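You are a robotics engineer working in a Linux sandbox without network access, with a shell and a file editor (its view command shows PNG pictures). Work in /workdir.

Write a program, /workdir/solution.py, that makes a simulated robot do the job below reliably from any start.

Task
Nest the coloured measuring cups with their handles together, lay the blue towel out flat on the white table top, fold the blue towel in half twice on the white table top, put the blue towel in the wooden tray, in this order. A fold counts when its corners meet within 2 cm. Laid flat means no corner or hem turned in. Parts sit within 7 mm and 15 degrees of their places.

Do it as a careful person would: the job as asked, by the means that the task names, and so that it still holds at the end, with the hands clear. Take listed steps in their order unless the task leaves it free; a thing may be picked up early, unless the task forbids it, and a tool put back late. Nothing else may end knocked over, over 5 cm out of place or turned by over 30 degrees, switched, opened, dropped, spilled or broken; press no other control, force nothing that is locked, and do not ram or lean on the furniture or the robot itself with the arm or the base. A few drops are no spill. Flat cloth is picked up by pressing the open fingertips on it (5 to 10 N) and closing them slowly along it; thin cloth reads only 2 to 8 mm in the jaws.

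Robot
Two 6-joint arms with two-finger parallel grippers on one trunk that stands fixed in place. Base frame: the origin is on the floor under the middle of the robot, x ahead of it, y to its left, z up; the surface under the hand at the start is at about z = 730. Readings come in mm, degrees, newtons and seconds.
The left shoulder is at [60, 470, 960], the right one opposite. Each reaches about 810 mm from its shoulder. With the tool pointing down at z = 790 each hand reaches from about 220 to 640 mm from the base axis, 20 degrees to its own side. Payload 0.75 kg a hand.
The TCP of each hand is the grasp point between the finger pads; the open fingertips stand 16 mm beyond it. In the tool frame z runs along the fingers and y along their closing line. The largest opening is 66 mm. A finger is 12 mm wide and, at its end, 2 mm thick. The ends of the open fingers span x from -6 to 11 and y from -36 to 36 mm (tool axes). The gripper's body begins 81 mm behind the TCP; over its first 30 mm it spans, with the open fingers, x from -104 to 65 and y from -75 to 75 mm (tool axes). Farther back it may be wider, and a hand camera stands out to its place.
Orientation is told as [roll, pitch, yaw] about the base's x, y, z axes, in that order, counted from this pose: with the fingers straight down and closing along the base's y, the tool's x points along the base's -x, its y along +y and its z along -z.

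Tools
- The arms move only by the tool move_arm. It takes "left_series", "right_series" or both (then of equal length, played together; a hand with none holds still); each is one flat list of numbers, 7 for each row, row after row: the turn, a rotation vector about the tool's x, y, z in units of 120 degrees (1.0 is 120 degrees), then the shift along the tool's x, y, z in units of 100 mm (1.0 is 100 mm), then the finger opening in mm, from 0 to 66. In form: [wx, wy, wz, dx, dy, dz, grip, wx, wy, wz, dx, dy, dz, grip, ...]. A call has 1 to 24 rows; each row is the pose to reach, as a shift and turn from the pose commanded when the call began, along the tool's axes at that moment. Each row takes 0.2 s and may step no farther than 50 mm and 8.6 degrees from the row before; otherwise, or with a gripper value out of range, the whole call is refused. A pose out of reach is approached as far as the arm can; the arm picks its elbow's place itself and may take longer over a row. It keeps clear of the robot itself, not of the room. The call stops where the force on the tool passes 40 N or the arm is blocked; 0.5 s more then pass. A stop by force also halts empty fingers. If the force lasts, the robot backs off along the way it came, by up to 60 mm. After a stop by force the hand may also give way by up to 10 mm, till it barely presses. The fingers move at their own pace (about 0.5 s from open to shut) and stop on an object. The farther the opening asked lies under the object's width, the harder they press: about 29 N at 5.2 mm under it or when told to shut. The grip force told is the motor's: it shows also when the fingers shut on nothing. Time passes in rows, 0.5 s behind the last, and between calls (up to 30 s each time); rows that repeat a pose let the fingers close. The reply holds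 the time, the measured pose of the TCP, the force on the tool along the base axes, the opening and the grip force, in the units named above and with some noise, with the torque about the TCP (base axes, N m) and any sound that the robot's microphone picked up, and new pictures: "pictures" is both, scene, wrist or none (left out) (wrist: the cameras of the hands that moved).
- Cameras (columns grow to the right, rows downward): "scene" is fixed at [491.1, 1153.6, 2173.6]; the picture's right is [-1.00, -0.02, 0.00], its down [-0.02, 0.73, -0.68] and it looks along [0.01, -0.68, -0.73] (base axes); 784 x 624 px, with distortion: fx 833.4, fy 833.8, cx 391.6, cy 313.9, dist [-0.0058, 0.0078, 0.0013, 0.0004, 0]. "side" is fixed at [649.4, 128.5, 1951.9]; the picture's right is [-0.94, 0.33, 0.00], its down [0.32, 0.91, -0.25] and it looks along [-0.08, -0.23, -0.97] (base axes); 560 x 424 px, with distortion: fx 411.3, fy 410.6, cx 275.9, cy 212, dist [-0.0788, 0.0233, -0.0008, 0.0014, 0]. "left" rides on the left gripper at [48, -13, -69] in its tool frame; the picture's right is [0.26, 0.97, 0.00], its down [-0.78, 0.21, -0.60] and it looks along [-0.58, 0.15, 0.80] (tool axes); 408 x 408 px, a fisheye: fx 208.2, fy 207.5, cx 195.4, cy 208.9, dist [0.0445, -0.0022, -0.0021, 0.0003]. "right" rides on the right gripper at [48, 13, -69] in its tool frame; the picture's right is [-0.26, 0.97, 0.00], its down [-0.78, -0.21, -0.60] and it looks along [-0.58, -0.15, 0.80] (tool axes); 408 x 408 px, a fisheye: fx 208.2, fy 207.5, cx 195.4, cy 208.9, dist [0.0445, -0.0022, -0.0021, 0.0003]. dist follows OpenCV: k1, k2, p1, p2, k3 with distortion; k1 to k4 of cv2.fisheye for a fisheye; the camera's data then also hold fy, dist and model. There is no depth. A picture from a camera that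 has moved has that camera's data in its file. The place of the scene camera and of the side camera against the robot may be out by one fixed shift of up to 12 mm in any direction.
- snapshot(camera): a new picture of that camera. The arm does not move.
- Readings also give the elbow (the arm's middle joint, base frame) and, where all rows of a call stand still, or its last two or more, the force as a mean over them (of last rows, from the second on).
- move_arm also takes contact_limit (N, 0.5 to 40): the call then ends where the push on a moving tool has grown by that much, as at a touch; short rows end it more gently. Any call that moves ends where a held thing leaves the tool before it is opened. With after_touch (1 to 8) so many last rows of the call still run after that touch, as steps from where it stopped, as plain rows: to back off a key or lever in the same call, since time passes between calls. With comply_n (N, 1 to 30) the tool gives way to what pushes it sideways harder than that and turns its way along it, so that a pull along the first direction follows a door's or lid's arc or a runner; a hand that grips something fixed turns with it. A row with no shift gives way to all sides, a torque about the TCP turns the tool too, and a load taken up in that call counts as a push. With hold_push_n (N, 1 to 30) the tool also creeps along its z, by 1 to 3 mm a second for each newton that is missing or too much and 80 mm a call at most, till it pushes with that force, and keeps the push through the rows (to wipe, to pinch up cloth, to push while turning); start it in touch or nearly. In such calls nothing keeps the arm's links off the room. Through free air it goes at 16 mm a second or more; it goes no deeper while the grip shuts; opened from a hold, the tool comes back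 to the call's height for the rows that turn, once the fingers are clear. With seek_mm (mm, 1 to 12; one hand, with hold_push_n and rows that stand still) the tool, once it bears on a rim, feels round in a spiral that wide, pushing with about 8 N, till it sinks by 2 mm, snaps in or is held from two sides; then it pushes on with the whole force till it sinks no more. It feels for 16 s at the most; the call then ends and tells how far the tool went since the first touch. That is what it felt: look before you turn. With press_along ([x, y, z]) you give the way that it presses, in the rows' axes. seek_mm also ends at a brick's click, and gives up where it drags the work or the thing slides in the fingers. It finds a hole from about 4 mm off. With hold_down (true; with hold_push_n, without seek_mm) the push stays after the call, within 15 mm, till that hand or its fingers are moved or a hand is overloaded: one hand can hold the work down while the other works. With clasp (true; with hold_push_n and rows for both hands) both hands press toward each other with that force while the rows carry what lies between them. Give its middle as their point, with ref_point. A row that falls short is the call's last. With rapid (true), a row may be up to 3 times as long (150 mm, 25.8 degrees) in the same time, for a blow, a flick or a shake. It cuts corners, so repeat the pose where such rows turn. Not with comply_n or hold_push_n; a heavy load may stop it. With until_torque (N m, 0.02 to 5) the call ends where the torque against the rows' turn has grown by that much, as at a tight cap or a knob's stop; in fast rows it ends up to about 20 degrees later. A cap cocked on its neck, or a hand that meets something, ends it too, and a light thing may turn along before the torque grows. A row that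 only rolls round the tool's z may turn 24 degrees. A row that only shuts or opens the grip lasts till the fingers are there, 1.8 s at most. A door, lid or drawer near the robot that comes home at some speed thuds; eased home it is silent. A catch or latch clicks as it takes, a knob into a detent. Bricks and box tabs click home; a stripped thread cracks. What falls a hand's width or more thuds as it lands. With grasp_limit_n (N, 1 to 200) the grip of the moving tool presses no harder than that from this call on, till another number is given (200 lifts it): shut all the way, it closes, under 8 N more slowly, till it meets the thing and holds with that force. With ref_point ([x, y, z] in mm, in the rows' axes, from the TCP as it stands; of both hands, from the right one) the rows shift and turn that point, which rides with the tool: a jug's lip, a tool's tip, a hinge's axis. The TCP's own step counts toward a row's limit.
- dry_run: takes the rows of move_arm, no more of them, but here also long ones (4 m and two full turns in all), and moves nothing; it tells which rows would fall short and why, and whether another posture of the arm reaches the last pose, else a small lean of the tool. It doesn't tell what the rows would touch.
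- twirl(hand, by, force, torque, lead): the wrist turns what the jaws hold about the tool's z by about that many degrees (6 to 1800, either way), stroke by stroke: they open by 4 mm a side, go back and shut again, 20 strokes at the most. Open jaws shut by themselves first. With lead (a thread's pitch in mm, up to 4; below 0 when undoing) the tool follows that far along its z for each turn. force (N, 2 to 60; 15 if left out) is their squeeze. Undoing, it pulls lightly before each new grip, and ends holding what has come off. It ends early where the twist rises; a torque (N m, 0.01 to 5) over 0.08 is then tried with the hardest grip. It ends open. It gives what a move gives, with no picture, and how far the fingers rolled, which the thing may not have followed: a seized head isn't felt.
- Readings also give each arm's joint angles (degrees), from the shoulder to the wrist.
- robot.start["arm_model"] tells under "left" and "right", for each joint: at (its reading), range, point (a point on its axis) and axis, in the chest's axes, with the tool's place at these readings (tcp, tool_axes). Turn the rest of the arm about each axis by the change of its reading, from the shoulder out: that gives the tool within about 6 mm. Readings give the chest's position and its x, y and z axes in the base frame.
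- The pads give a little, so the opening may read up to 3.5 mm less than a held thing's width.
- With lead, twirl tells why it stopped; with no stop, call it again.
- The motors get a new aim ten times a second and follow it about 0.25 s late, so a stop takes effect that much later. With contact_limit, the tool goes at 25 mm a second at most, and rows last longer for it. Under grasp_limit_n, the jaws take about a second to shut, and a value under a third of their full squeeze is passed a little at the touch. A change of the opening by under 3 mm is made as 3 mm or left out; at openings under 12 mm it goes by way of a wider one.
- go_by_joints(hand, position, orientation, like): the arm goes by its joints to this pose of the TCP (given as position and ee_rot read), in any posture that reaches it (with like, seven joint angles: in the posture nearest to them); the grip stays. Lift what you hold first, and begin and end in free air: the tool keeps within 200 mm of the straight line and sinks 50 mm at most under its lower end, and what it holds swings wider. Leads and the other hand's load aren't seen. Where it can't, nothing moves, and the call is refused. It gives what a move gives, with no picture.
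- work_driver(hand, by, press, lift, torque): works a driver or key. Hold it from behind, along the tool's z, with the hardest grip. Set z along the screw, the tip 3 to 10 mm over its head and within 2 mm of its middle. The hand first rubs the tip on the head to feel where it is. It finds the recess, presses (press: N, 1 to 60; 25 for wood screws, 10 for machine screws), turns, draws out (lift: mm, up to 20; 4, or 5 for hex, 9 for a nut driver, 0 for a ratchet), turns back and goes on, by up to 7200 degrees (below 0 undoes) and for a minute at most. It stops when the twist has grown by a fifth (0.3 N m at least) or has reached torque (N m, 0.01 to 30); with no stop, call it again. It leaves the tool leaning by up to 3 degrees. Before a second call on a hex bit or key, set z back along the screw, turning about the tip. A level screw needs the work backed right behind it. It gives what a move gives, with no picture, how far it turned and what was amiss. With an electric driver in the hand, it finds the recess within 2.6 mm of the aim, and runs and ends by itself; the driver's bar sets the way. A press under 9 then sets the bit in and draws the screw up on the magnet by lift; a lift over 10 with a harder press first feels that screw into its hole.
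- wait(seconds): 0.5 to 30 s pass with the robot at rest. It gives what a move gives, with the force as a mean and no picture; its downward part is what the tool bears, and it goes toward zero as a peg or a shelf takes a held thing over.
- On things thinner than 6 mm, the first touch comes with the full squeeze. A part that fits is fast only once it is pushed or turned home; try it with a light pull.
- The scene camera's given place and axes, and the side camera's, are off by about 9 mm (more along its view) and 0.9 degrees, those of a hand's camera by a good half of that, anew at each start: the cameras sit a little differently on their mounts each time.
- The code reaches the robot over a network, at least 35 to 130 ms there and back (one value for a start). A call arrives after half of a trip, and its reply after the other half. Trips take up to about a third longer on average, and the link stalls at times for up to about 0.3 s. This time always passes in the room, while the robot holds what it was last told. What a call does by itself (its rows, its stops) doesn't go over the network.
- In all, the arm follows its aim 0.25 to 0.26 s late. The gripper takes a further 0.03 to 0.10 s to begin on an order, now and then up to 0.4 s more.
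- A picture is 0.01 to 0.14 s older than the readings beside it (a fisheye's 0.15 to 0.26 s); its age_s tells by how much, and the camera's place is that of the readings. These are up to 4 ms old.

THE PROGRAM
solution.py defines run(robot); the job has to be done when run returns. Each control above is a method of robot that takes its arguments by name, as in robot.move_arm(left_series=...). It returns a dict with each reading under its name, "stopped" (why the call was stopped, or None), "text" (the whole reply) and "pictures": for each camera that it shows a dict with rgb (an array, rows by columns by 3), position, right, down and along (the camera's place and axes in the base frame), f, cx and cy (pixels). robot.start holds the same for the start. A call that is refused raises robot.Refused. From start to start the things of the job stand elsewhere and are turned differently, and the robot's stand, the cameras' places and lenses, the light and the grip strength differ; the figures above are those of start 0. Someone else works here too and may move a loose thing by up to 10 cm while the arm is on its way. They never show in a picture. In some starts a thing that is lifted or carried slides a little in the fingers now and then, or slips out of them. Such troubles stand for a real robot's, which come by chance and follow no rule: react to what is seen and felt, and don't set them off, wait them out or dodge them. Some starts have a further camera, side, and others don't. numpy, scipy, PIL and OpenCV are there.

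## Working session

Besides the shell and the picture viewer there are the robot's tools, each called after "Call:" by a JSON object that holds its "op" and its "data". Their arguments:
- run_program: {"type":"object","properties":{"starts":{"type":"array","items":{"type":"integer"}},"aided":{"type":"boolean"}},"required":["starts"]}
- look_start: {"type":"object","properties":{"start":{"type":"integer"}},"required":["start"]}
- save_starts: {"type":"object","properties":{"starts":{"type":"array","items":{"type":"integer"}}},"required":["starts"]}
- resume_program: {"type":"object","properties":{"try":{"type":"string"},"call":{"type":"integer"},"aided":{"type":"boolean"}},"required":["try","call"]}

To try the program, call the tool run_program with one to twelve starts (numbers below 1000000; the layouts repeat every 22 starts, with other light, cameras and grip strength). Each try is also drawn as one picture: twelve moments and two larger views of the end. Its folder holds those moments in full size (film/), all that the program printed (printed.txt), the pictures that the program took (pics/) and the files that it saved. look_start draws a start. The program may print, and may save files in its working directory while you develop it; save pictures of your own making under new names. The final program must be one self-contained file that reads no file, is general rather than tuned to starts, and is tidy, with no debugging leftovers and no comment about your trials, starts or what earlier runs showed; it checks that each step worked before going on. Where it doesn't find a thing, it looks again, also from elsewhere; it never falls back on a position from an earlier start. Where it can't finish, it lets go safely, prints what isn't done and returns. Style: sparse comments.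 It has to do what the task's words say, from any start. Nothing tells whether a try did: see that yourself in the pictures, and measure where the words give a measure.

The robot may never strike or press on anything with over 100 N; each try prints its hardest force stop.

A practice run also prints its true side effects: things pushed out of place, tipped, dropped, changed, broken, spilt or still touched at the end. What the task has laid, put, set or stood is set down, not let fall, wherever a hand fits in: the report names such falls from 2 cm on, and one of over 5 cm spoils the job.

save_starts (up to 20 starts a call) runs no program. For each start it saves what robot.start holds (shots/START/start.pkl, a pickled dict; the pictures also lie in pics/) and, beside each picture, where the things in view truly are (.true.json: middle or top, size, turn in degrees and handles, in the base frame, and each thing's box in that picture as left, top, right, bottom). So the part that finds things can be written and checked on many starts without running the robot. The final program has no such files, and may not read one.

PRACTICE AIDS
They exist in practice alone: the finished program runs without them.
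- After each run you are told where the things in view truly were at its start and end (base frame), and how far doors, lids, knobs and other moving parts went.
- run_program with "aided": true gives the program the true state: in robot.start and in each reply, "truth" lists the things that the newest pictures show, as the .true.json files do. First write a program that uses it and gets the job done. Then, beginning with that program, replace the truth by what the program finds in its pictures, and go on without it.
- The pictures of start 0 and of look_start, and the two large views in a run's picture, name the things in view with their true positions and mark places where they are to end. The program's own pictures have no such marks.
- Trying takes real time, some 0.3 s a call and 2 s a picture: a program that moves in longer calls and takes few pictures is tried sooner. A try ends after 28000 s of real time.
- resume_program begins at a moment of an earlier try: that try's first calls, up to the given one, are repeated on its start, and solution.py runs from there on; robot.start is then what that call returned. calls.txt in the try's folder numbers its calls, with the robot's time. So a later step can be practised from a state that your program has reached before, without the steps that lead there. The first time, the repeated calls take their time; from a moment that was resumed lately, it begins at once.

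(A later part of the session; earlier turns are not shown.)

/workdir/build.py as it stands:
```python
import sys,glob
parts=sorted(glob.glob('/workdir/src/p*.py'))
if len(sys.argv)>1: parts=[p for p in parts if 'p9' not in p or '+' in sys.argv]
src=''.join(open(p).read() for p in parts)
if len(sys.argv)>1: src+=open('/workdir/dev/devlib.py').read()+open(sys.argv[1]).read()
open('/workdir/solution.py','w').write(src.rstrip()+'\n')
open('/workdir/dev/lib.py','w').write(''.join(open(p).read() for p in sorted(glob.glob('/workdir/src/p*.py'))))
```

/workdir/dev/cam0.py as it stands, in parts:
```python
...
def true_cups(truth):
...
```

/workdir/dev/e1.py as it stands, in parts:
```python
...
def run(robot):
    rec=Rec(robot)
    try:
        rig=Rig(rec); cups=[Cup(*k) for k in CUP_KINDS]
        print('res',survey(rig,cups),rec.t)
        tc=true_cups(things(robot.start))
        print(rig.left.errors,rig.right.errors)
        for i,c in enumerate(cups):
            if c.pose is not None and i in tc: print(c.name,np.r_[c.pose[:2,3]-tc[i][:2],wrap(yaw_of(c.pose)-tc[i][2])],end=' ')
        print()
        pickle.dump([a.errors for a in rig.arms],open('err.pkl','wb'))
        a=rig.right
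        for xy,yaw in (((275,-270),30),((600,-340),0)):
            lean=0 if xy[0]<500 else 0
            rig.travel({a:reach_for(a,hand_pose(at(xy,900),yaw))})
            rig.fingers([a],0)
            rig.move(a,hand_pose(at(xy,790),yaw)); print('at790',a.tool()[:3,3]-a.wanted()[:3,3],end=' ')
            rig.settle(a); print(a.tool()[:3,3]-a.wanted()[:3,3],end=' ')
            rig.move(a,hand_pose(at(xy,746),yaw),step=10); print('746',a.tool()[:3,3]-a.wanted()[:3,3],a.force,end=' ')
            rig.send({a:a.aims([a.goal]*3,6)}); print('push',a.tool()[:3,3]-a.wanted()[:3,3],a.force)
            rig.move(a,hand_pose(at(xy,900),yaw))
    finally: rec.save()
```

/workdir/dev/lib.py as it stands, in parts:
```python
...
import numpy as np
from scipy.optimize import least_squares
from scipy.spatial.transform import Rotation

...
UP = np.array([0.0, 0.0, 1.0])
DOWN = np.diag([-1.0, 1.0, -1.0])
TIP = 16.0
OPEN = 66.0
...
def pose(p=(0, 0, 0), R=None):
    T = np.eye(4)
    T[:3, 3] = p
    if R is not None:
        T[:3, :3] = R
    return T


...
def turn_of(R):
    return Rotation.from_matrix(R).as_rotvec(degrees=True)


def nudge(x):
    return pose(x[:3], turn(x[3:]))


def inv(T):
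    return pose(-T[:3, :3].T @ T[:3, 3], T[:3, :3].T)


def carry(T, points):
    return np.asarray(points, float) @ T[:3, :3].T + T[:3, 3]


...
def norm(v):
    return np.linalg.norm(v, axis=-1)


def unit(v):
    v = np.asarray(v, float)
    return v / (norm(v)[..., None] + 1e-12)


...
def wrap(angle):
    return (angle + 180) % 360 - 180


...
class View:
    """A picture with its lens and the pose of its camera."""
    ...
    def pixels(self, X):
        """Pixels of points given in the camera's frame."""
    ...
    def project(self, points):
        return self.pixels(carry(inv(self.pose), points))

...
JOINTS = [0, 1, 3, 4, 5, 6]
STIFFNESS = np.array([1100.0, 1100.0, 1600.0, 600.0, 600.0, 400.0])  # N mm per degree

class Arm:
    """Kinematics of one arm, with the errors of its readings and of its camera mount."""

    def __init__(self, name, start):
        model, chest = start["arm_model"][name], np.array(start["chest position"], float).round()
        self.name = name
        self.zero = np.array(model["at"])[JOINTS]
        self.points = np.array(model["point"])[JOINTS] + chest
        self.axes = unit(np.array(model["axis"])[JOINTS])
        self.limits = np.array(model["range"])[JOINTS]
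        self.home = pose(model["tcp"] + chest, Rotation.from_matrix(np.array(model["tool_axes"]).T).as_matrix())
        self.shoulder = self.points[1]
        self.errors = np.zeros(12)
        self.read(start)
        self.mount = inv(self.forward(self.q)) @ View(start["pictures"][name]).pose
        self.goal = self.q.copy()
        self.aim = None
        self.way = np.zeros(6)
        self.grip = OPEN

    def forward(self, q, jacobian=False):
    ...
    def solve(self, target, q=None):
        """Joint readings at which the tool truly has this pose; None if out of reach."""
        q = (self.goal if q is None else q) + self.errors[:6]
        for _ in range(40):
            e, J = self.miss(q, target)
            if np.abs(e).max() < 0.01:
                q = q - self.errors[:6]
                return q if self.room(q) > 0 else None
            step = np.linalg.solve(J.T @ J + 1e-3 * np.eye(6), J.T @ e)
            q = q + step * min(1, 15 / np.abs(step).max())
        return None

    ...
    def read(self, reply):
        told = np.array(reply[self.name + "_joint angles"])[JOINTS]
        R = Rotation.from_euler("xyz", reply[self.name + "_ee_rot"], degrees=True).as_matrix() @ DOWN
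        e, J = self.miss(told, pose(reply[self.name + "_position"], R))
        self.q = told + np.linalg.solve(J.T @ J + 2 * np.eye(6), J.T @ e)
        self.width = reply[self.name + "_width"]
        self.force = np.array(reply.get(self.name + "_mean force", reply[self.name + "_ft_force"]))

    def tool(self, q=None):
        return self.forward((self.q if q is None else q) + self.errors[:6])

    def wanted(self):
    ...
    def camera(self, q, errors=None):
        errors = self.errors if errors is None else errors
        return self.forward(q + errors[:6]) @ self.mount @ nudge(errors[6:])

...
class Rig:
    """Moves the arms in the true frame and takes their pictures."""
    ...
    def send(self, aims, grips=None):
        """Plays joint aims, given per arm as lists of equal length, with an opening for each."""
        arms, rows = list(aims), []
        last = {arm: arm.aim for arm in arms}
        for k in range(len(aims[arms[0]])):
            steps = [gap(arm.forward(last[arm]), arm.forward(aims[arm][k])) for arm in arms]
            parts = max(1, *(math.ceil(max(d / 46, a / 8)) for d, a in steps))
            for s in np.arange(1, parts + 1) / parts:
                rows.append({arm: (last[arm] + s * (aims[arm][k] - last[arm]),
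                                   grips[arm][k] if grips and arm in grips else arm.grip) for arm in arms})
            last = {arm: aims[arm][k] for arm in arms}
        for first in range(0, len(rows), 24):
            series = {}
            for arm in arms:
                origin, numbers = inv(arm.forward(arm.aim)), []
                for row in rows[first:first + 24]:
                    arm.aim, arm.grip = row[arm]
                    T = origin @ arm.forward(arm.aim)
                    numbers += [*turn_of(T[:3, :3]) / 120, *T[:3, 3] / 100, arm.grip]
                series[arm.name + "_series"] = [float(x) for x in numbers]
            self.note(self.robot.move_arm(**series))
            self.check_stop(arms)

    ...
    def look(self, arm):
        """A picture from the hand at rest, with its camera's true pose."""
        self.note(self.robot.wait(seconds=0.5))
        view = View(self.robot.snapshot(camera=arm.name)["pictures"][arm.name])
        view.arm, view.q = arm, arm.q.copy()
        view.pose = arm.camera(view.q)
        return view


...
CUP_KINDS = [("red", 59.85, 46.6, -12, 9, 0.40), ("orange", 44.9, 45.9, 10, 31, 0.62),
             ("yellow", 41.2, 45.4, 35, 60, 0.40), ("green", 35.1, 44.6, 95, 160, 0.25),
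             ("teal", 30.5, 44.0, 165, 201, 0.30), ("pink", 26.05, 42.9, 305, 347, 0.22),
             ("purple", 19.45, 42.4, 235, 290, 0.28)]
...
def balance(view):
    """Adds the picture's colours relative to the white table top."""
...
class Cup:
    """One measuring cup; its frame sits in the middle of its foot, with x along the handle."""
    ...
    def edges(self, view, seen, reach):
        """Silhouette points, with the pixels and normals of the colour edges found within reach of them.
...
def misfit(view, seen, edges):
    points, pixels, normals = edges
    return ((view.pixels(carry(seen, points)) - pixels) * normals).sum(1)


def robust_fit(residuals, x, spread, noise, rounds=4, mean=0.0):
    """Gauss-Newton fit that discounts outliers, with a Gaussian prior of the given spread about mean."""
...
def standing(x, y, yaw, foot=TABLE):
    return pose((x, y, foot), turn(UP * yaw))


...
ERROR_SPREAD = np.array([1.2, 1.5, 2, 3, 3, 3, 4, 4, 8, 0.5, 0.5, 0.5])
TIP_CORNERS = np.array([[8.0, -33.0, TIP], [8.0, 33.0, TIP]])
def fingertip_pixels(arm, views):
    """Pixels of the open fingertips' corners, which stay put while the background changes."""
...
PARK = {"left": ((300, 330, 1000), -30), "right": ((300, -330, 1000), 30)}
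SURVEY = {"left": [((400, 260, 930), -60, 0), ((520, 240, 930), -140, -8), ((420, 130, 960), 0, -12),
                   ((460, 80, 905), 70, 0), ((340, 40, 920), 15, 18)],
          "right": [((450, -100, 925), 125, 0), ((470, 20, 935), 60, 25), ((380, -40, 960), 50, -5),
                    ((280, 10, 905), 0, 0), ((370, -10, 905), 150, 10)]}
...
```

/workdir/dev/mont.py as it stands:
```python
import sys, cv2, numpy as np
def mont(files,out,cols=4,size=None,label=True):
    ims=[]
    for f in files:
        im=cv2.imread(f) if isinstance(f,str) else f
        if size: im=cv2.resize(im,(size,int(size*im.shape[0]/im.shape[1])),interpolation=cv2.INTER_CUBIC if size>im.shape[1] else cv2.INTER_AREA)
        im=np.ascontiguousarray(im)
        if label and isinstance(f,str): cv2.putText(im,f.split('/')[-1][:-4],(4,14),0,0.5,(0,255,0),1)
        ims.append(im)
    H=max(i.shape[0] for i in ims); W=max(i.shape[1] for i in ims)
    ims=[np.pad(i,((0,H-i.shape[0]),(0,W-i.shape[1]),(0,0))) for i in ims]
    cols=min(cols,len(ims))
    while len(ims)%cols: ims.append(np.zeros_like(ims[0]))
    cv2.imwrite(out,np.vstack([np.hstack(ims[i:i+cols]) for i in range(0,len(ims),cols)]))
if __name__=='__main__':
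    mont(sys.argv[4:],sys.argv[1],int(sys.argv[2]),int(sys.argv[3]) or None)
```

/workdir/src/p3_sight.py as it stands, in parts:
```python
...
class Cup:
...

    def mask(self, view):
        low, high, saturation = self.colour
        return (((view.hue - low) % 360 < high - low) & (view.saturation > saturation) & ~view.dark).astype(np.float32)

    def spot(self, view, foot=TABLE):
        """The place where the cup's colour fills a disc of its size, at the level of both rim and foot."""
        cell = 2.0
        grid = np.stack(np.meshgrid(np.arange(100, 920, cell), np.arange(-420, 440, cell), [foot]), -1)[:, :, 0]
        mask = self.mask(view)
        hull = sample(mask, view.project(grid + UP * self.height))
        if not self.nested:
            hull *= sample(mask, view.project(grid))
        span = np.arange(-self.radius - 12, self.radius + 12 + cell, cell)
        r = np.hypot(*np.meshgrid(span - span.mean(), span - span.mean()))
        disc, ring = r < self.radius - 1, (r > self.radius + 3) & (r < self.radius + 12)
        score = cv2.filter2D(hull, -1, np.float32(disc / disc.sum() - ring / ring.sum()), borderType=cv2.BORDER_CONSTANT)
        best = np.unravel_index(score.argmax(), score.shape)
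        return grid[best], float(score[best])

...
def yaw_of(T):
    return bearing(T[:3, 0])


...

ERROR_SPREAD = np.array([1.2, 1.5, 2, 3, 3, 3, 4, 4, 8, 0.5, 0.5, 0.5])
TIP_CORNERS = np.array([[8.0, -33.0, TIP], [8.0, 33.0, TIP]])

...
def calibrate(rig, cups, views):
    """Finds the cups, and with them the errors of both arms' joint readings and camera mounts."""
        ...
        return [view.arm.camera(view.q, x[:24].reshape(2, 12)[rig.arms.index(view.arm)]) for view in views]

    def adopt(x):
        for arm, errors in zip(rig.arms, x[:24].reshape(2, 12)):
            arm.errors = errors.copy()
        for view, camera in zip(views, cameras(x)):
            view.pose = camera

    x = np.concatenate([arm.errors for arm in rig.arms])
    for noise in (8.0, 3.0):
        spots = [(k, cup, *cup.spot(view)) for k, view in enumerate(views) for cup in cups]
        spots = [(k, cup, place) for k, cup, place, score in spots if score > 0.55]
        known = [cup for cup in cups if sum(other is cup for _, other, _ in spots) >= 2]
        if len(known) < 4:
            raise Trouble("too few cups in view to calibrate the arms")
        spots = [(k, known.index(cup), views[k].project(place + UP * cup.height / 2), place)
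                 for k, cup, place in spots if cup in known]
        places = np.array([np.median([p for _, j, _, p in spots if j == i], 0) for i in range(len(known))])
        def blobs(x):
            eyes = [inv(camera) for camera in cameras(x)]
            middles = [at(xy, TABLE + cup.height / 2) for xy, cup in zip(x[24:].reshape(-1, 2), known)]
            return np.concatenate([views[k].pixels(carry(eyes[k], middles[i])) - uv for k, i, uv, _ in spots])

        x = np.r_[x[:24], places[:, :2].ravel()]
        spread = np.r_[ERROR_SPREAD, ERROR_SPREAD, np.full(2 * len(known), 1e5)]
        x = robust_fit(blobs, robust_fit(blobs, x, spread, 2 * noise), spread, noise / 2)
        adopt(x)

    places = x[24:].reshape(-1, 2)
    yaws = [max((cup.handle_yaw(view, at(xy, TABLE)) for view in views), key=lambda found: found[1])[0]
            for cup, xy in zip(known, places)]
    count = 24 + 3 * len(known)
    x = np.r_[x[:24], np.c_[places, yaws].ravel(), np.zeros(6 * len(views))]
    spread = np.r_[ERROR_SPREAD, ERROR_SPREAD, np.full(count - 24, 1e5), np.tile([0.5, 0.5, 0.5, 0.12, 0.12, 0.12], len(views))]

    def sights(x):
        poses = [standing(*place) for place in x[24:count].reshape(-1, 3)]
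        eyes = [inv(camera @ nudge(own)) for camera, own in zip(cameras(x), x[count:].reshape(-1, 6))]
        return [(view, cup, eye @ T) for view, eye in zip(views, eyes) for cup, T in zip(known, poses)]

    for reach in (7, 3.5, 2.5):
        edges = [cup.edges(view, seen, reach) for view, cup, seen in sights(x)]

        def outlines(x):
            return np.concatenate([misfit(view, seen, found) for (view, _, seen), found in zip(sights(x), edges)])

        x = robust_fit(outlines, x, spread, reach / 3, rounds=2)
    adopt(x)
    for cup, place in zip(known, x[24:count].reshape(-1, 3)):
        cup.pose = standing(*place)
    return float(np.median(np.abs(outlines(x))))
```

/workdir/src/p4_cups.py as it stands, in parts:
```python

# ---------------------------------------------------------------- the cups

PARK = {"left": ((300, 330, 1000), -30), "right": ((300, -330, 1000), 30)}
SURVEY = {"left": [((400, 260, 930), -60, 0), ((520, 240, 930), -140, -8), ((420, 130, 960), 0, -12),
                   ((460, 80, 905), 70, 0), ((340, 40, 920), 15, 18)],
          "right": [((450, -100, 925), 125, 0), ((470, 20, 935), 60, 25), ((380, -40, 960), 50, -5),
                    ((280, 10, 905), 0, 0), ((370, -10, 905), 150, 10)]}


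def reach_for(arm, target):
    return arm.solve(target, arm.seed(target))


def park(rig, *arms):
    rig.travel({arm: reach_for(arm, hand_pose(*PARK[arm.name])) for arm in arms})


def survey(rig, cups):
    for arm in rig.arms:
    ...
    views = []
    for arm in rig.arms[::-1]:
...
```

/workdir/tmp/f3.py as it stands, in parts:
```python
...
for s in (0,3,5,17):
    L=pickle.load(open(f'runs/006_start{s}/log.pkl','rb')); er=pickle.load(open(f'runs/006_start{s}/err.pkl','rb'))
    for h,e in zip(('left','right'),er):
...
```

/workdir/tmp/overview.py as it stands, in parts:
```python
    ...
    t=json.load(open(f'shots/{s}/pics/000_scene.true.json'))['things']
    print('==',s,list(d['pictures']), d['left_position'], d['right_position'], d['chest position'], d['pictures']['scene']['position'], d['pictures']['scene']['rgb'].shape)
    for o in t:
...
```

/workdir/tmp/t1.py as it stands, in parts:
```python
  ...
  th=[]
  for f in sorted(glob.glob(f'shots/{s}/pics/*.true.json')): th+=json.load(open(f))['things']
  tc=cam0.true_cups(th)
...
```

View /workdir/tmp/m.png

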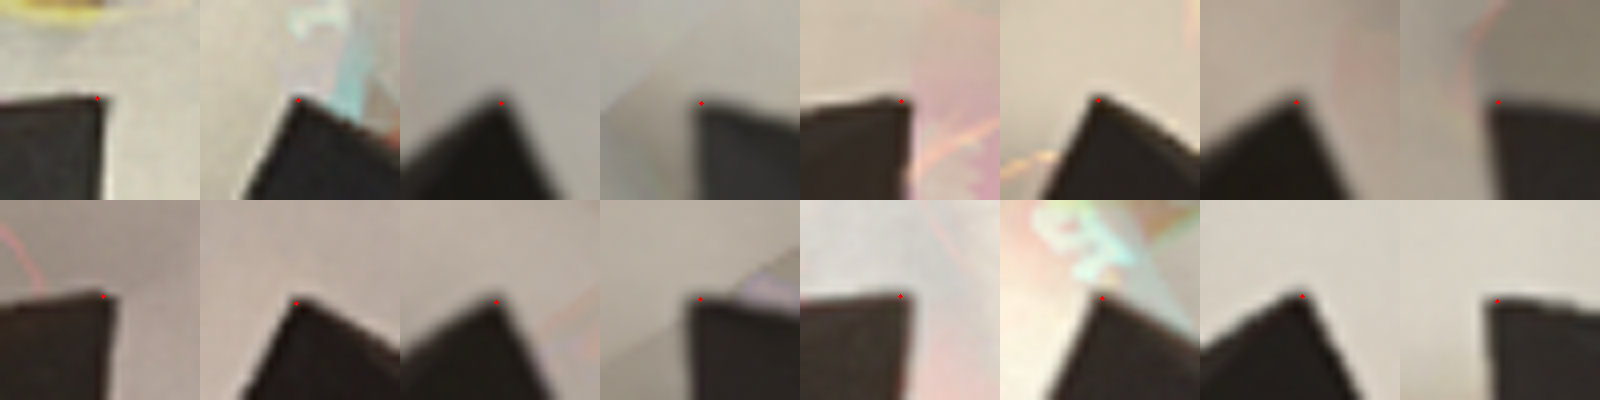

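```bash
cd /workdir && cat > tmp/g1.py <<'E'
import sys,pickle,glob,json; sys.path.insert(0,'dev')
from lib import *
import cam0
np.set_printoptions(precision=2,suppress=True,linewidth=200)
D=[]
for s in (0,3,5,17):
    L=pickle.load(open(f'runs/006_start{s}/log.pkl','rb')); er=pickle.load(open(f'runs/006_start{s}/err.pkl','rb'))
    th=[]
    for f in sorted(glob.glob(f'shots/{s}/pics/*.true.json')): th+=json.load(open(f))['things']
    tc=cam0.true_cups(th); cups=[Cup(*k) for k in CUP_KINDS]
    for h,e in zip(('left','right'),er):
        a=Arm(h,L[0][2]); a.errors=e; V=[]; touch=[]
        for j,(n,k,r) in enumerate(L):
            if n=='snapshot' and h in r['pictures']:
                a.read(L[j-1][2]); v=View(r['pictures'][h]); v.q=a.q.copy(); v.pose=a.camera(v.q); balance(v)
                for reach in (12,8,4,2.5,2.5):
                    Ed=[(standing(*tc[i]),c.edges(v,inv(v.pose)@standing(*tc[i]),reach)) for i,c in enumerate(cups)]
                    f=lambda x:np.concatenate([misfit(v,inv(v.pose@nudge(x))@T,ed) for T,ed in Ed])
                    v.pose=v.pose@nudge(robust_fit(f,np.zeros(6),[50]*6,max(.5,reach/4)))
                r0=f(np.zeros(6)); J=np.stack([(f(np.eye(6)[k]*.01)-r0)/.01 for k in range(6)],1)
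                cov=np.linalg.inv(J.T@J/1.5**2); v.cov=cov; V.append(v)
            if n=='move_arm' and h=='right' and len(k.get('right_series',[]))==21 and r['right_width']<5 and r['right_position'][2]<775:
                a.read(r); touch.append(a.q.copy())
        D.append(dict(s=s,h=h,a=a,V=[(v.q,v.pose,v.cov) for v in V],px=fingertip_pixels(a,V),v=View(L[0][2]['pictures'][h]),touch=touch)); print(s,h,len(touch),[np.sqrt(np.diag(v.cov))[[0,3]] for v in V])
pickle.dump(D,open('tmp/g1.pkl','wb'))
E
python3 tmp/g1.py; cat > tmp/g2.py <<'E'
import sys,pickle; sys.path.insert(0,'dev')
from lib import *
np.set_printoptions(precision=2,suppress=True,linewidth=200)
D=pickle.load(open('tmp/g1.pkl','rb'))
def sagq(a,q,g):
    T,J=a.forward(q,True); w=T[:3,3]-200*T[:3,2]
    rw=norm((w-a.shoulder)[:2])
    return np.array([0,g[0]*(rw-450)/100,0,0,0,0])+np.r_[0,0,0,0,0,0.]
def res(x,parts=False,free=1):
    out=[];P=[];g=x[:10]
    for d,e in zip(D,x[10:].reshape(-1,12)):
        a=d['a']; rr=[]
        for q,T,cov in d['V']:
            C=a.camera(q+sagq(a,q,g[6:]),e); dd=inv(T)@C; r=np.r_[dd[:3,3],turn_of(dd[:3,:3])]
            W=np.linalg.cholesky(np.linalg.inv(cov+np.diag([.6,.6,.6,.12,.12,.12])**2)); out.append(W.T@r); rr.append(W.T@r)
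        tp=(d['v'].pixels(carry(inv(a.mount@nudge(e[6:])),TIP_CORNERS+g[:6].reshape(2,3)))-d['px']).ravel(); out.append(tp/.5)
        tz=[a.forward(q+sagq(a,q,g[6:])+e[:6])[2,3]-746+g[7] for q in d['touch']]; out.append(np.array(tz)/.7)
        out.append(e/(ERROR_SPREAD*1.3)); P.append((d['s'],d['h'],e,np.sqrt(np.mean(np.square(rr))),tp,tz))
    out.append(g/np.array([5,1,5,5,1,5,1*free+1e-4,3,1,1]))
    return P if parts else np.concatenate(out)
for free in (0,1):
    x=np.r_[np.zeros(10),np.concatenate([d['a'].errors for d in D])]
    r=least_squares(res,x,kwargs=dict(free=free),max_nfev=8); print('cost',r.cost,r.x[:10])
    for p in res(r.x,True): print(*p[:3],round(p[3],2),p[4],np.array(p[5]))
E
python3 tmp/g2.py
```

```text
0 left 0 [array([0.99, 0.11]), array([0.66, 0.14]), array([0.8 , 0.13]), array([0.74, 0.16]), array([0.71, 0.1 ])]
0 right 2 [array([0.83, 0.1 ]), array([0.53, 0.12]), array([0.73, 0.15]), array([0.78, 0.09]), array([0.72, 0.16])]
3 left 0 [array([0.98, 0.18]), array([0.93, 0.09]), array([1.12, 0.14]), array([0.71, 0.16]), array([0.82, 0.09])]
3 right 2 [array([0.91, 0.13]), array([0.71, 0.12]), array([1.11, 0.13]), array([1.47, 0.18]), array([0.8 , 0.24])]
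5 left 0 [array([0.83, 0.14]), array([0.74, 0.12]), array([1.02, 0.15]), array([0.66, 0.13]), array([0.89, 0.11])]
5 right 2 [array([0.93, 0.11]), array([0.52, 0.12]), array([1.58, 0.18]), array([0.91, 0.11]), array([0.94, 0.24])]
17 left 0 [array([1.22, 0.13]), array([0.96, 0.16]), array([0.91, 0.17]), array([0.95, 0.14]), array([0.96, 0.13])]
17 right 2 [array([1.12, 0.13]), array([0.65, 0.13]), array([1.24, 0.23]), array([0.76, 0.11]), array([0.97, 0.21])]
cost 209.43763312235097 [ 0.44 -0.22 -2.49  0.44  0.55 -1.89  0.    1.68  0.   -0.  ]
0 left [ 0.57  1.3  -2.07 -2.55  2.53 -3.67 -3.09  5.46  8.22  0.48  0.47  0.08] 1.12 [-0.24 -0.18  0.41 -0.17] []
0 right [ 1.04  1.62 -2.61 -3.82  2.34  2.26 -4.3  -6.19 -4.93 -0.17 -0.43  0.49] 1.21 [-0.73  0.07  0.57 -0.01] [-0.4  -1.99]
3 left [-0.19 -1.12  1.61  2.   -2.45 -1.01 -0.63 -1.55  2.98 -0.08  0.45 -0.16] 1.21 [ 0.09  0.28 -0.08  0.01] []
3 right [-1.02  0.41 -0.83  2.28  1.87 -0.39  0.84  2.55 -4.35 -0.51  0.35  0.81] 1.13 [ 0.25 -0.12 -0.27  0.31] [0.41 0.16]
5 left [-1.85 -0.95  1.34  5.15 -1.14 -2.02 -1.56  1.19 -0.1   0.44  0.2  -0.36] 1.01 [-0.05  0.2  -0.16 -0.07] []
5 right [-0.36  0.4  -0.62  1.17  0.54  2.2  -3.77 -2.85  1.62  0.41  0.04  0.24] 0.99 [ 0.46 -0.1  -0.63  0.25] [1.2  0.45]
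17 left [-0.85 -1.27  1.75  3.53 -2.59  1.85  3.69  5.35 -4.91 -0.19  0.02  0.06] 1.51 [ 0.22  0.17 -0.38  0.1 ] []
17 right [-0.74  2.11 -4.11 -0.38  5.86  4.34 -2.17 -0.81  4.89  0.43 -0.1   0.2 ] 1.44 [-0.19 -0.29  0.48 -0.45] [-0.08  0.15]
cost 208.36969996953425 [ 0.38 -0.26 -2.14  0.46  0.53 -1.69  0.04  1.24 -0.    0.  ]
0 left [ 0.58  1.26 -2.08 -2.55  2.56 -3.68 -3.09  5.36  8.39  0.49  0.47  0.07] 1.17 [-0.23 -0.18  0.41 -0.18] []
0 right [ 1.04  1.57 -2.64 -3.81  2.38  2.25 -4.28 -6.34 -4.71 -0.17 -0.43  0.5 ] 1.22 [-0.73  0.07  0.57 -0.  ] [-0.19 -2.2 ]
3 left [-0.19 -1.17  1.61  1.99 -2.42 -1.   -0.62 -1.66  3.14 -0.07  0.44 -0.17] 1.17 [ 0.09  0.27 -0.08  0.  ] []
3 right [-1.02  0.35 -0.85  2.28  1.91 -0.39  0.84  2.41 -4.12 -0.51  0.35  0.81] 1.13 [ 0.25 -0.11 -0.27  0.31] [ 0.62 -0.04]
5 left [-1.85 -0.99  1.33  5.15 -1.11 -2.01 -1.56  1.09  0.07  0.46  0.19 -0.36] 0.97 [-0.05  0.19 -0.16 -0.08] []
5 right [-0.36  0.35 -0.64  1.17  0.57  2.2  -3.76 -3.    1.84  0.42  0.04  0.24] 1.0 [ 0.46 -0.1  -0.62  0.26] [1.4  0.24]
17 left [-0.84 -1.31  1.74  3.52 -2.56  1.86  3.69  5.24 -4.73 -0.17  0.02  0.06] 1.46 [ 0.22  0.16 -0.38  0.09] []
17 right [-0.74  2.06 -4.14 -0.38  5.9   4.34 -2.16 -0.95  5.11  0.43 -0.11  0.19] 1.44 [-0.19 -0.29  0.48 -0.45] [ 0.14 -0.05]
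```

```bash
cd /workdir && python3 - <<'E'
s=open('src/p3_sight.py').read()
s=s.replace('''ERROR_SPREAD = np.array([1.2, 1.5, 2, 3, 3, 3, 4, 4, 8, 0.5, 0.5, 0.5])
TIP_CORNERS = np.array([[8.0, -33.0, TIP], [8.0, 33.0, TIP]])''','''ERROR_SPREAD = np.array([1.5, 2, 3, 3.5, 3.5, 3.5, 4, 4, 6, 0.4, 0.4, 0.4])
TIP_CORNERS = np.array([[8.5, -33.4, 13.8], [8.5, 33.4, 13.8]])''')
s=s.replace('''    def mask(self, view):
        low, high, saturation = self.colour
        return (((view.hue - low) % 360 < high - low) & (view.saturation > saturation) & ~view.dark).astype(np.float32)
''','''    def mask(self, view, vivid=False):
        """Pixels of the cup's colour; vivid leaves out what could be wood."""
        low, high, saturation = self.colour
        saturation = saturation if vivid else min(saturation, 0.33)
        return np.float32(((view.hue - low) % 360 < high - low) & (view.saturation > saturation) & ~view.dark)
''')
s=s.replace('''        mask = self.mask(view)
        hull = sample''','''        mask = np.float32(binary_fill_holes(self.mask(view, vivid=True)))
        hull = sample''')
s=s.replace('''    for reach in (7, 3.5, 2.5):
        edges = [cup.edges(view, seen, reach) for view, cup, seen in sights(x)]

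        def outlines(x):
            return np.concatenate([misfit(view, seen, found) for (view, _, seen), found in zip(sights(x), edges)])
''','''    def fingertips(x):
        for arm, errors, (view, pixels) in zip(rig.arms, x[:24].reshape(2, 12), tips):
            yield 2 * (view.pixels(carry(inv(arm.mount @ nudge(errors[6:])), TIP_CORNERS)) - pixels).ravel()

    tips = [(own[0], fingertip_pixels(own[0].arm, own)) for own in ([v for v in views if v.arm is arm] for arm in rig.arms)]
    for reach in (7, 3.5, 2.5):
        edges = [cup.edges(view, seen, reach) for view, cup, seen in sights(x)]

        def outlines(x):
            rims = [misfit(view, seen, found) for (view, _, seen), found in zip(sights(x), edges)]
            return np.concatenate(rims + list(fingertips(x)))
''')
s=s.replace('''            return np.concatenate([views[k].pixels(carry(eyes[k], middles[i])) - uv for k, i, uv, _ in spots])
''','''            seen = [views[k].pixels(carry(eyes[k], middles[i])) - uv for k, i, uv, _ in spots]
            return np.concatenate(seen + list(fingertips(x)))
''')
a=s.index('    def fingertips(x):'); b=s.index('    for reach in (7, 3.5, 2.5)')
blk=s[a:b]; s=s[:a]+s[b:]
s=s.replace('    x = np.concatenate([arm.errors for arm in rig.arms])\n',blk+'    x = np.concatenate([arm.errors for arm in rig.arms])\n')
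open('src/p3_sight.py','w').write(s)
s=open('src/p1_geom.py').read()
s=s.replace('from scipy.optimize import least_squares\n','from scipy.ndimage import binary_fill_holes\n').replace('TIP = 16.0','TIP = 14.5')
open('src/p1_geom.py','w').write(s)
s=open('src/p2_arm.py').read()
s=s.replace('[1100.0, 1100.0, 1600.0, 600.0, 600.0, 400.0]','[3700.0, 3700.0, 4500.0, 2000.0, 2000.0, 1000.0]')
open('src/p2_arm.py','w').write(s)
s=open('src/p4_cups.py').read()
s=s.replace('''SURVEY = {"left": [((400, 260, 930), -60, 0),''','''SURVEY = {"left": [((270, 290, 900), -35, 8), ((400, 260, 930), -60, 0),''')
s=s.replace('''"right": [((450, -100, 925), 125, 0),''','''"right": [((270, -250, 930), 55, 15), ((450, -100, 925), 125, 0),''')
open('src/p4_cups.py','w').write(s)
s=open('dev/e1.py').read()
s=s.replace("        a=rig.right\n","        return\n        a=rig.right\n")
open('dev/e1.py','w').write(s)
E
python3 build.py dev/e1.py; cat > tmp/t1.py <<'E'
import sys,time,pickle,glob,json; sys.path.insert(0,'dev')
from lib import *
import cam0
np.set_printoptions(precision=1,suppress=True,linewidth=200)
class R: pass
for d in sys.argv[1:]:
  L=pickle.load(open(f'{d}/log.pkl','rb')); s=int(d.split('start')[1].strip('/'))%22
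  rb=R(); rb.start=L[0][2]; rig=Rig(rb); views=[]
  for j,(n,k,r) in enumerate(L):
    if n=='snapshot' and k['camera'] in('left','right') and len(views)<12:
        h=k['camera']; a=getattr(rig,h); a.read(L[j-1][2]); v=View(r['pictures'][h]); v.arm=a; v.q=a.q.copy(); v.pose=a.camera(v.q); views.append(balance(v))
  cups=[Cup(*k) for k in CUP_KINDS]
  t=time.time(); print(s,len(views),round(calibrate(rig,cups,views),2),round(time.time()-t))
  th=[]
  for f in sorted(glob.glob(f'shots/{s}/pics/*.true.json')): th+=json.load(open(f))['things']
  tc=cam0.true_cups(th)
  print(rig.left.errors,rig.right.errors)
  print(*[np.r_[c.pose[:2,3]-tc[i][:2],wrap(yaw_of(c.pose)-tc[i][2])] if c.pose is not None else None for i,c in enumerate(cups)])
E
python3 tmp/t1.py runs/006*
```

```text
0 10 0.25 7
[ 0.8  0.3 -0.8 -2.5  2.2 -2.8 -3.6  4.4  5.8  0.3  0.3  0.4] [ 1.4  0.7 -1.2 -3.8  2.   3.  -4.9 -7.  -7.3 -0.3 -0.1 -0.1]
[-1.8  0.8  0.5] [1261.4   24.9 -144.6] [-7.5  1.7  0.1] [-6.3  0.2  0.6] [-3.4  3.   0.3] [-2.9 -1.3  0.7] [-5.6 -2.6  0.3]
17 10 0.23 7
[-0.6  0.  -0.   3.6 -2.2  0.7  4.2  5.9 -9.5 -0.3  0.3 -0. ] [-1.2  0.1 -1.  -0.3  4.7  5.3 -2.4 -1.4  3.9  0.4  0.  -0.1]
[ 4.2 -8.9 -1.3] [  1.3 -14.4  -1.3] [ 3.5 -3.8 -0.8] [ 1.5 -5.6 -1.1] [ 7.  -6.8 -0.9] [  0.5 -10.1  -1.2] [-1.9 -6.6 -0.9]
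3 10 0.24 7
[-0.3  0.  -0.4  2.2 -1.9 -1.6  0.6 -1.6 -0.3 -0.1  0.2  0.3] [-1.8 -0.9  0.7  2.5  1.5  0.2  0.5  0.3 -4.5 -0.5  0.6  0.4]
[ 7.1 -6.2 -1. ] [ 5.8 -9.3 -1.1] [ 6.7 -2.9 -0.8] [ 3.9 -4.3 -0.6] [11.9 -7.  -0.2] [ 2.6 -6.9 -0.6] [-0.3 -6.7 -1.2]
5 10 0.25 7
[-1.9 -0.3  0.2  5.2 -0.9 -2.  -0.2  1.2 -3.5  0.4 -0.1  0. ] [-0.8 -0.4  0.2  1.3  0.5  2.2 -3.6 -5.   1.2  0.4  0.1  0.1]
[ 5.5 -4.1 -1. ] [ 4.7 -6.8 -0.1] [ 2.3 -0.7 -0.2] [ 2.8 -3.2 -0.1] [ 6.9 -2.5 -0.3] [ 1.9 -5.2 -0.3] [ 0.2 -5.2  0.2]
```

Call:
{"op": "run_program", "data": {"starts": [0,3,5,17], "aided": true}}

```text
start 0: the program ran to its end; ended at 56 s after 40 calls; force stops 0; side effects: none; picture: runs/007_start0/film.png
truly, at the start (base frame, mm): plastic measure middle [636.0, 111.0, 753.0], turned 6.0 degrees; plastic measure middle [681.0, -105.0, 753.0], turned 37.0 degrees; plastic measure middle [308.0, 231.0, 753.0], turned -155.0 degrees; plastic measure middle [350.0, 98.0, 752.0], turned 174.0 degrees; plastic measure middle [545.0, 270.0, 752.0], turned 146.0 degrees; plastic measure middle [519.0, -9.0, 752.0], turned -3.0 degrees; plastic measure middle [337.0, -41.0, 751.0], turned 172.0 degrees; blue towel middle [505.0, -223.0, 758.0], its own corners [[544.0, -225.0, 731.0], [477.0, -349.0, 731.0], [553.0, -265.0, 731.0], [487.0, -93.0, 731.0]], 18% lying open; white table top top [595.0, -190.0, 730.0], turned 90.0 degrees; wooden tray top [555.0, -499.0, 736.0], turned -93.0 degrees
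truly, at the end (base frame, mm): plastic measure middle [636.0, 111.0, 753.0], turned 6.0 degrees; plastic measure middle [681.0, -105.0, 753.0], turned 37.0 degrees; plastic measure middle [308.0, 231.0, 753.0], turned -155.0 degrees; plastic measure middle [350.0, 98.0, 752.0], turned 174.0 degrees; plastic measure middle [545.0, 270.0, 752.0], turned 146.0 degrees; plastic measure middle [519.0, -9.0, 752.0], turned -3.0 degrees; plastic measure middle [337.0, -41.0, 751.0], turned 172.0 degrees; blue towel middle [505.0, -223.0, 758.0], its own corners [[544.0, -225.0, 731.0], [477.0, -349.0, 731.0], [553.0, -265.0, 731.0], [487.0, -93.0, 731.0]], 18% lying open; white table top top [595.0, -190.0, 730.0], turned 90.0 degrees; wooden tray top [555.0, -499.0, 736.0], turned -93.0 degrees; wooden tray middle [555.0, -499.0, 745.0], turned -93.0 degrees
res 0.2634211797208913 56.4
[ 1.   0.1 -0.  -2.5  1.8 -2.5 -4.2  5.3  3.7  0.3  0.2  0.5] [ 1.5 -0.2  0.6 -3.8  0.8  3.  -5.  -6.5 -8.2 -0.2  0.   0.1]
red [-4.   0.4  0.4] orange [-2.3 -3.9  0.4] yellow [-9.8  1.7  0.2] green [-8.6 -0.2  0.6] teal [-5.4  2.8  0.1] pink [-5.3 -1.8  0.5] purple [-8.  -3.   0.4]

start 3: the program ran to its end; ended at 53 s after 40 calls; force stops 0; side effects: none; picture: runs/007_start3/film.png
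truly, at the start (base frame, mm): plastic measure middle [592.0, 128.0, 753.0], turned 1.0 degrees; plastic measure middle [626.0, -2.0, 753.0], turned 3.0 degrees; plastic measure middle [421.0, 209.0, 753.0], turned -175.0 degrees; plastic measure middle [406.0, 92.0, 752.0], turned -167.0 degrees; plastic measure middle [699.0, 264.0, 752.0], turned 150.0 degrees; plastic measure middle [444.0, -9.0, 752.0], turned 8.0 degrees; plastic measure middle [330.0, -128.0, 751.0], turned -80.0 degrees; blue towel middle [453.0, -268.0, 761.0], its own corners [[500.0, -259.0, 731.0], [437.0, -385.0, 731.0], [483.0, -346.0, 794.0], [438.0, -138.0, 731.0]], 18% lying open; white table top top [595.0, -190.0, 730.0], turned 90.0 degrees; wooden tray top [548.0, -504.0, 736.0], turned -93.0 degrees; wooden tray middle [548.0, -504.0, 745.0], turned -93.0 degrees
truly, at the end (base frame, mm): plastic measure middle [592.0, 128.0, 753.0], turned 1.0 degrees; plastic measure middle [626.0, -2.0, 753.0], turned 3.0 degrees; plastic measure middle [421.0, 209.0, 753.0], turned -175.0 degrees; plastic measure middle [406.0, 92.0, 752.0], turned -167.0 degrees; plastic measure middle [699.0, 264.0, 752.0], turned 150.0 degrees; plastic measure middle [444.0, -9.0, 752.0], turned 8.0 degrees; plastic measure middle [330.0, -128.0, 751.0], turned -80.0 degrees; blue towel middle [453.0, -268.0, 761.0], its own corners [[500.0, -259.0, 731.0], [437.0, -385.0, 731.0], [483.0, -346.0, 794.0], [438.0, -138.0, 731.0]], 18% lying open; white table top top [595.0, -190.0, 730.0], turned 90.0 degrees; wooden tray top [548.0, -504.0, 736.0], turned -93.0 degrees; wooden tray middle [548.0, -504.0, 745.0], turned -93.0 degrees
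res 0.2502264725975448 53.0
[-0.5 -0.2  0.2  2.1 -2.3 -1.8  0.8 -1.5 -1.3 -0.1  0.2  0.3] [-1.6 -0.8  1.   2.5  0.9  0.3 -0.1  2.3 -6.1 -0.4  0.8  0.4]
red [ 7.3 -3.9 -0.9] orange [ 6.1 -7.  -1. ] yellow [ 6.6 -0.8 -0.6] green [ 3.9 -2.2 -0.5] teal [12.1 -4.3 -0.1] pink [ 2.8 -4.9 -0.6] purple [ 0.  -4.9 -1.1]

start 5: the program ran to its end; ended at 55 s after 40 calls; force stops 0; side effects: none; picture: runs/007_start5/film.png
truly, at the start (base frame, mm): plastic measure middle [610.0, 126.0, 753.0], turned 4.0 degrees; plastic measure middle [652.0, -69.0, 753.0], turned -3.0 degrees; plastic measure middle [338.0, 254.0, 753.0], turned 88.0 degrees; plastic measure middle [422.0, 116.0, 752.0], turned -165.0 degrees; plastic measure middle [633.0, 275.0, 752.0], turned 94.0 degrees; plastic measure middle [442.0, -35.0, 752.0], turned -165.0 degrees; plastic measure middle [338.0, -59.0, 751.0], turned -91.0 degrees; blue towel middle [496.0, -261.0, 759.0], its own corners [[540.0, -259.0, 731.0], [469.0, -384.0, 731.0], [550.0, -328.0, 741.0], [471.0, -129.0, 731.0]], 18% lying open; white table top top [595.0, -190.0, 730.0], turned 90.0 degrees; wooden tray top [451.0, -533.0, 736.0], turned -91.0 degrees; wooden tray middle [451.0, -533.0, 745.0], turned -91.0 degrees
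truly, at the end (base frame, mm): plastic measure middle [610.0, 126.0, 753.0], turned 4.0 degrees; plastic measure middle [652.0, -69.0, 753.0], turned -3.0 degrees; plastic measure middle [338.0, 254.0, 753.0], turned 88.0 degrees; plastic measure middle [422.0, 116.0, 752.0], turned -165.0 degrees; plastic measure middle [633.0, 275.0, 752.0], turned 94.0 degrees; plastic measure middle [442.0, -35.0, 752.0], turned -165.0 degrees; plastic measure middle [338.0, -59.0, 751.0], turned -91.0 degrees; blue towel middle [496.0, -261.0, 759.0], its own corners [[540.0, -259.0, 731.0], [469.0, -384.0, 731.0], [550.0, -328.0, 741.0], [471.0, -129.0, 731.0]], 18% lying open; white table top top [595.0, -190.0, 730.0], turned 90.0 degrees; wooden tray top [451.0, -533.0, 736.0], turned -91.0 degrees; wooden tray middle [451.0, -533.0, 745.0], turned -91.0 degrees
res 0.2466729002032989 54.7
[-1.9 -0.5  0.6  5.1 -1.1 -2.  -0.1  1.4 -4.2  0.4 -0.1 -0. ] [-0.7 -0.4  0.6  1.3 -0.   2.1 -3.3 -3.1 -0.8  0.4  0.1  0.1]
red [ 5.1 -2.5 -0.9] orange [ 4.5 -5.2 -0.1] yellow [ 1.5  0.4 -0.1] green [ 2.3 -1.9  0. ] teal [ 6.5 -0.7 -0.2] pink [ 1.6 -4.1 -0.2] purple [-0.1 -4.3  0.3]

start 17: the program ran to its end; ended at 53 s after 40 calls; force stops 0; side effects: none; picture: runs/007_start17/film.png
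truly, at the start (base frame, mm): plastic measure middle [583.0, 107.0, 753.0], turned -2.0 degrees; plastic measure middle [690.0, -137.0, 753.0], turned -18.0 degrees; plastic measure middle [354.0, 208.0, 753.0], turned 179.0 degrees; plastic measure middle [371.0, 93.0, 752.0], turned 178.0 degrees; plastic measure middle [542.0, 261.0, 752.0], turned -179.0 degrees; plastic measure middle [512.0, -21.0, 752.0], turned -168.0 degrees; plastic measure middle [366.0, -39.0, 751.0], turned -40.0 degrees; blue towel middle [495.0, -257.0, 759.0], its own corners [[543.0, -251.0, 731.0], [477.0, -381.0, 731.0], [542.0, -306.0, 731.0], [471.0, -110.0, 731.0]], 19% lying open; white table top top [595.0, -190.0, 730.0], turned 90.0 degrees; wooden tray top [541.0, -501.0, 736.0], turned -80.0 degrees
truly, at the end (base frame, mm): plastic measure middle [583.0, 107.0, 753.0], turned -2.0 degrees; plastic measure middle [690.0, -137.0, 753.0], turned -18.0 degrees; plastic measure middle [354.0, 208.0, 753.0], turned 179.0 degrees; plastic measure middle [371.0, 93.0, 752.0], turned 178.0 degrees; plastic measure middle [542.0, 261.0, 752.0], turned -179.0 degrees; plastic measure middle [512.0, -21.0, 752.0], turned -168.0 degrees; plastic measure middle [366.0, -39.0, 751.0], turned -40.0 degrees; blue towel middle [495.0, -257.0, 759.0], its own corners [[543.0, -251.0, 731.0], [477.0, -381.0, 731.0], [542.0, -306.0, 731.0], [471.0, -110.0, 731.0]], 19% lying open; white table top top [595.0, -190.0, 730.0], turned 90.0 degrees; wooden tray top [541.0, -501.0, 736.0], turned -80.0 degrees; wooden tray middle [541.0, -501.0, 745.0], turned -80.0 degrees
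res 0.2541808036538562 53.3
[ -0.5  -0.1   0.4   3.6  -2.5   0.7   3.9   6.3 -11.3  -0.3   0.3  -0.2] [-1.  -0.4  0.1 -0.4  4.   5.2 -2.  -1.2  3.   0.4  0.  -0. ]
red [ 3.  -8.9 -1.1] orange [-140.8   29.9   69.2] yellow [ 1.8 -3.6 -0.6] green [-0.  -5.8 -1.1] teal [ 5.9 -6.3 -0.8] pink [ -0.8 -10.3  -1.1] purple [-3.4 -6.9 -0.9]
```

```bash
cd /workdir && sed -i 's/006_start/007_start/g' tmp/g1.py && python3 tmp/g1.py >/dev/null; cat > tmp/g3.py <<'E'
import sys,pickle; sys.path.insert(0,'dev')
from lib import *
from scipy.optimize import least_squares
np.set_printoptions(precision=1,suppress=True,linewidth=200)
D=pickle.load(open('tmp/g1.pkl','rb'))
def res(x,d,sp):
    out=[];e=x[:12]; a=d['a']; p0=a.points.copy(); h0=a.home.copy()
    u=unit(p0[2]-p0[1]); w=unit(p0[4]-p0[2])
    a.points[2:]+=u*x[18]; a.points[4:]+=w*x[19]; a.home[:3,3]+=u*x[18]+w*x[19]
    for q,T,cov in d['V']:
        B=pose(a.shoulder)@nudge(x[12:18])@pose(-a.shoulder)
        Tt,J=a.forward(q,True); rw=norm((Tt[:3,3]-200*Tt[:3,2]-a.shoulder)[:2])
        C=B@a.camera(q+np.array([0,x[20]*(rw-450)/100,0,0,0,0]),e); dd=inv(T)@C; r=np.r_[dd[:3,3],turn_of(dd[:3,:3])]
        W=np.linalg.cholesky(np.linalg.inv(cov/2+np.diag([.3,.3,.3,.06,.06,.06])**2)); out.append(W.T@r)
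    a.points[:]=p0; a.home=h0
    out.append((d['v'].pixels(carry(inv(a.mount@nudge(e[6:])),TIP_CORNERS))-d['px']).ravel()/.5)
    out.append(x/sp)
    return np.concatenate(out)
z=1e-3
for name,ex in (('plain',[z]*9),('base t',[6,6,6]+[z]*6),('base t+r',[6,6,6,1,1,z]+[z]*3),('links',[z]*6+[5,5,z]),('sag',[z]*8+[.5]),('t+sag',[6,6,6]+[z]*5+[.5])):
    cs=[]
    for d in D:
        r=least_squares(res,np.r_[d['a'].errors,np.zeros(9)],args=(d,np.r_[ERROR_SPREAD,ex]),max_nfev=10); cs.append(r.cost)
        if name in('base t+r',): print('   ',d['s'],d['h'],r.x[:18])
    print(name,np.array(cs),sum(cs))
E
python3 tmp/g3.py
```

```text
plain [111.1 153.5 139.5  85.   68.1  58.4 164.3 196.8] 976.7016578270334
base t [29.1 68.1 32.9 64.1 21.6 48.4 54.9 34.9] 353.9647769894779
    0 left [ 0.9  0.1 -0.3 -2.8  2.  -3.1 -3.1  5.2  8.   0.4  0.4  0.3  5.7 -2.2  0.4 -0.1  0.4 -0. ]
    0 right [ 0.9  0.4  1.1 -3.3 -0.1  2.1 -5.3 -6.2 -6.1 -0.2 -0.1  0.6  3.3  4.6  7.  -0.4 -0.4  0. ]
    3 left [-0.7 -0.  -0.1  1.7 -2.1 -1.4 -0.8 -1.6  2.9 -0.1  0.5  0.1 -8.5  0.2  0.9 -0.3  0.3  0. ]
    3 right [-0.7  0.6  0.5  2.7  0.5 -0.2  0.4  2.6 -4.4 -0.4  0.5  0.8  3.1 -2.6  5.9 -0.  -0.5 -0. ]
    5 left [-1.7  0.3  0.1  4.9 -0.9 -1.5 -1.5  1.3 -0.1  0.5 -0.  -0.1 -3.   3.8  0.9 -0.5 -0.2  0. ]
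    5 right [-0.5  0.   0.6  1.5 -0.6  1.9 -4.  -2.9  1.7  0.4  0.1  0.4 -0.2  0.6  5.7 -0.5 -0.2 -0. ]
    17 left [-1.   0.   0.3  3.1 -2.7  1.8  3.3  5.3 -4.8 -0.2  0.1  0.2 -6.8  2.6  4.  -0.4  0.3  0. ]
    17 right [ 0.3  0.  -0.2 -0.7  3.8  5.  -2.  -1.1  4.2  0.3 -0.2  0.3 12.  -0.5  4.4 -0.1  0.6  0. ]
base t+r [22.2 54.3 17.5 59.6 15.8 41.7 41.5 27.7] 280.2149570719449
links [ 46.2  55.   57.3  76.   25.9  50.7  68.9 103. ] 482.8935009016798
sag [ 76.5 148.6  72.5  84.4  41.1  55.3  99.2 170.6] 748.0587881024949
t+sag [29.1 61.6 29.3 63.6 20.2 47.6 54.2 33. ] 338.7317427214723
```

```bash
cd /workdir && python3 - <<'E'
s=open('src/p2_arm.py').read()
s=s.replace("self.errors = np.zeros(12)","self.errors = np.zeros(18)")
s=s.replace('''        q = (self.goal if q is None else q) + self.errors[:6]
        for _ in range(40):''','''        q = (self.goal if q is None else q) + self.errors[:6]
        target = inv(self.base(self.errors)) @ target
        for _ in range(40):''')
s=s.replace('''    def tool(self, q=None):
        return self.forward((self.q if q is None else q) + self.errors[:6])
''','''    def base(self, errors):
        return pose(self.shoulder) @ nudge(errors[12:]) @ pose(-self.shoulder)

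    def tool(self, q=None):
        return self.base(self.errors) @ self.forward((self.q if q is None else q) + self.errors[:6])
''')
s=s.replace("return self.forward(q + errors[:6]) @ self.mount @ nudge(errors[6:])","return self.base(errors) @ self.forward(q + errors[:6]) @ self.mount @ nudge(errors[6:12])")
s=s.replace('''"""Kinematics of one arm, with the errors of its readings and of its camera mount."""''','''"""Kinematics of one arm. errors holds those of its joint readings, camera mount and base, six each."""''')
open('src/p2_arm.py','w').write(s)
s=open('src/p3_sight.py').read()
s=s.replace("[1.5, 2, 3, 3.5, 3.5, 3.5, 4, 4, 6, 0.4, 0.4, 0.4]","[1.2, 0.6, 0.8, 3.5, 3.5, 3.5, 4, 4, 6, 0.4, 0.4, 0.4, 5, 5, 5, 0.4, 0.4, 0.01]")
s=s.replace("x[:24].reshape(2, 12)","x[:36].reshape(2, 18)").replace("x[24:","x[36:").replace("x[:24]","x[:36]").replace("count = 24 +","count = 36 +").replace("count - 24","count - 36").replace("nudge(errors[6:])","nudge(errors[6:12])")
open('src/p3_sight.py','w').write(s)
E
python3 build.py dev/e1.py; cat > tmp/t3.py <<'E'
import sys,time,pickle,glob,json; sys.path.insert(0,'dev')
from lib import *
from mont import mont
np.set_printoptions(precision=1,suppress=True,linewidth=200)
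L=pickle.load(open(f'runs/007_start17/log.pkl','rb')); ims=[]
c=Cup(*CUP_KINDS[1])
for j,(n,k,r) in enumerate(L):
    if n=='snapshot':
        v=balance(View(r['pictures'][k['camera']])); p,sc=c.spot(v); print(p,round(sc,2),v.white)
        im=v.rgb[...,::-1].copy(); m=c.mask(v,True)>0; im[m]=(255,0,255); cv2.circle(im,tuple(v.project(p+UP*20).astype(int)),8,(0,255,0),2); ims.append(im)
mont(ims,'tmp/m.png',6,270)
E
python3 tmp/t3.py
```

```text
[734. -46. 730.] 0.63 [195.  189.5 179. ]
[ 234. -172.  730.] 0.54 [178. 168. 155.]
[710. -96. 730.] 0.57 [195. 183. 169.]
[200. 252. 730.] 0.13 [199. 191. 180.]
[692. -74. 730.] 0.89 [189. 183. 175.]
[ 238. -118.  730.] 0.62 [174. 168. 158.]
[578. -94. 730.] 0.23 [201.  188.5 172. ]
[608. -86. 730.] 0.44 [196. 186. 171.]
[192. 258. 730.] 0.01 [201. 190. 173.]
[ 616. -140.  730.] 0.13 [226.  221.5 207. ]
[230. 196. 730.] 0.54 [203. 196. 184.]
[256. 236. 730.] 0.32 [215. 210. 199.]
```

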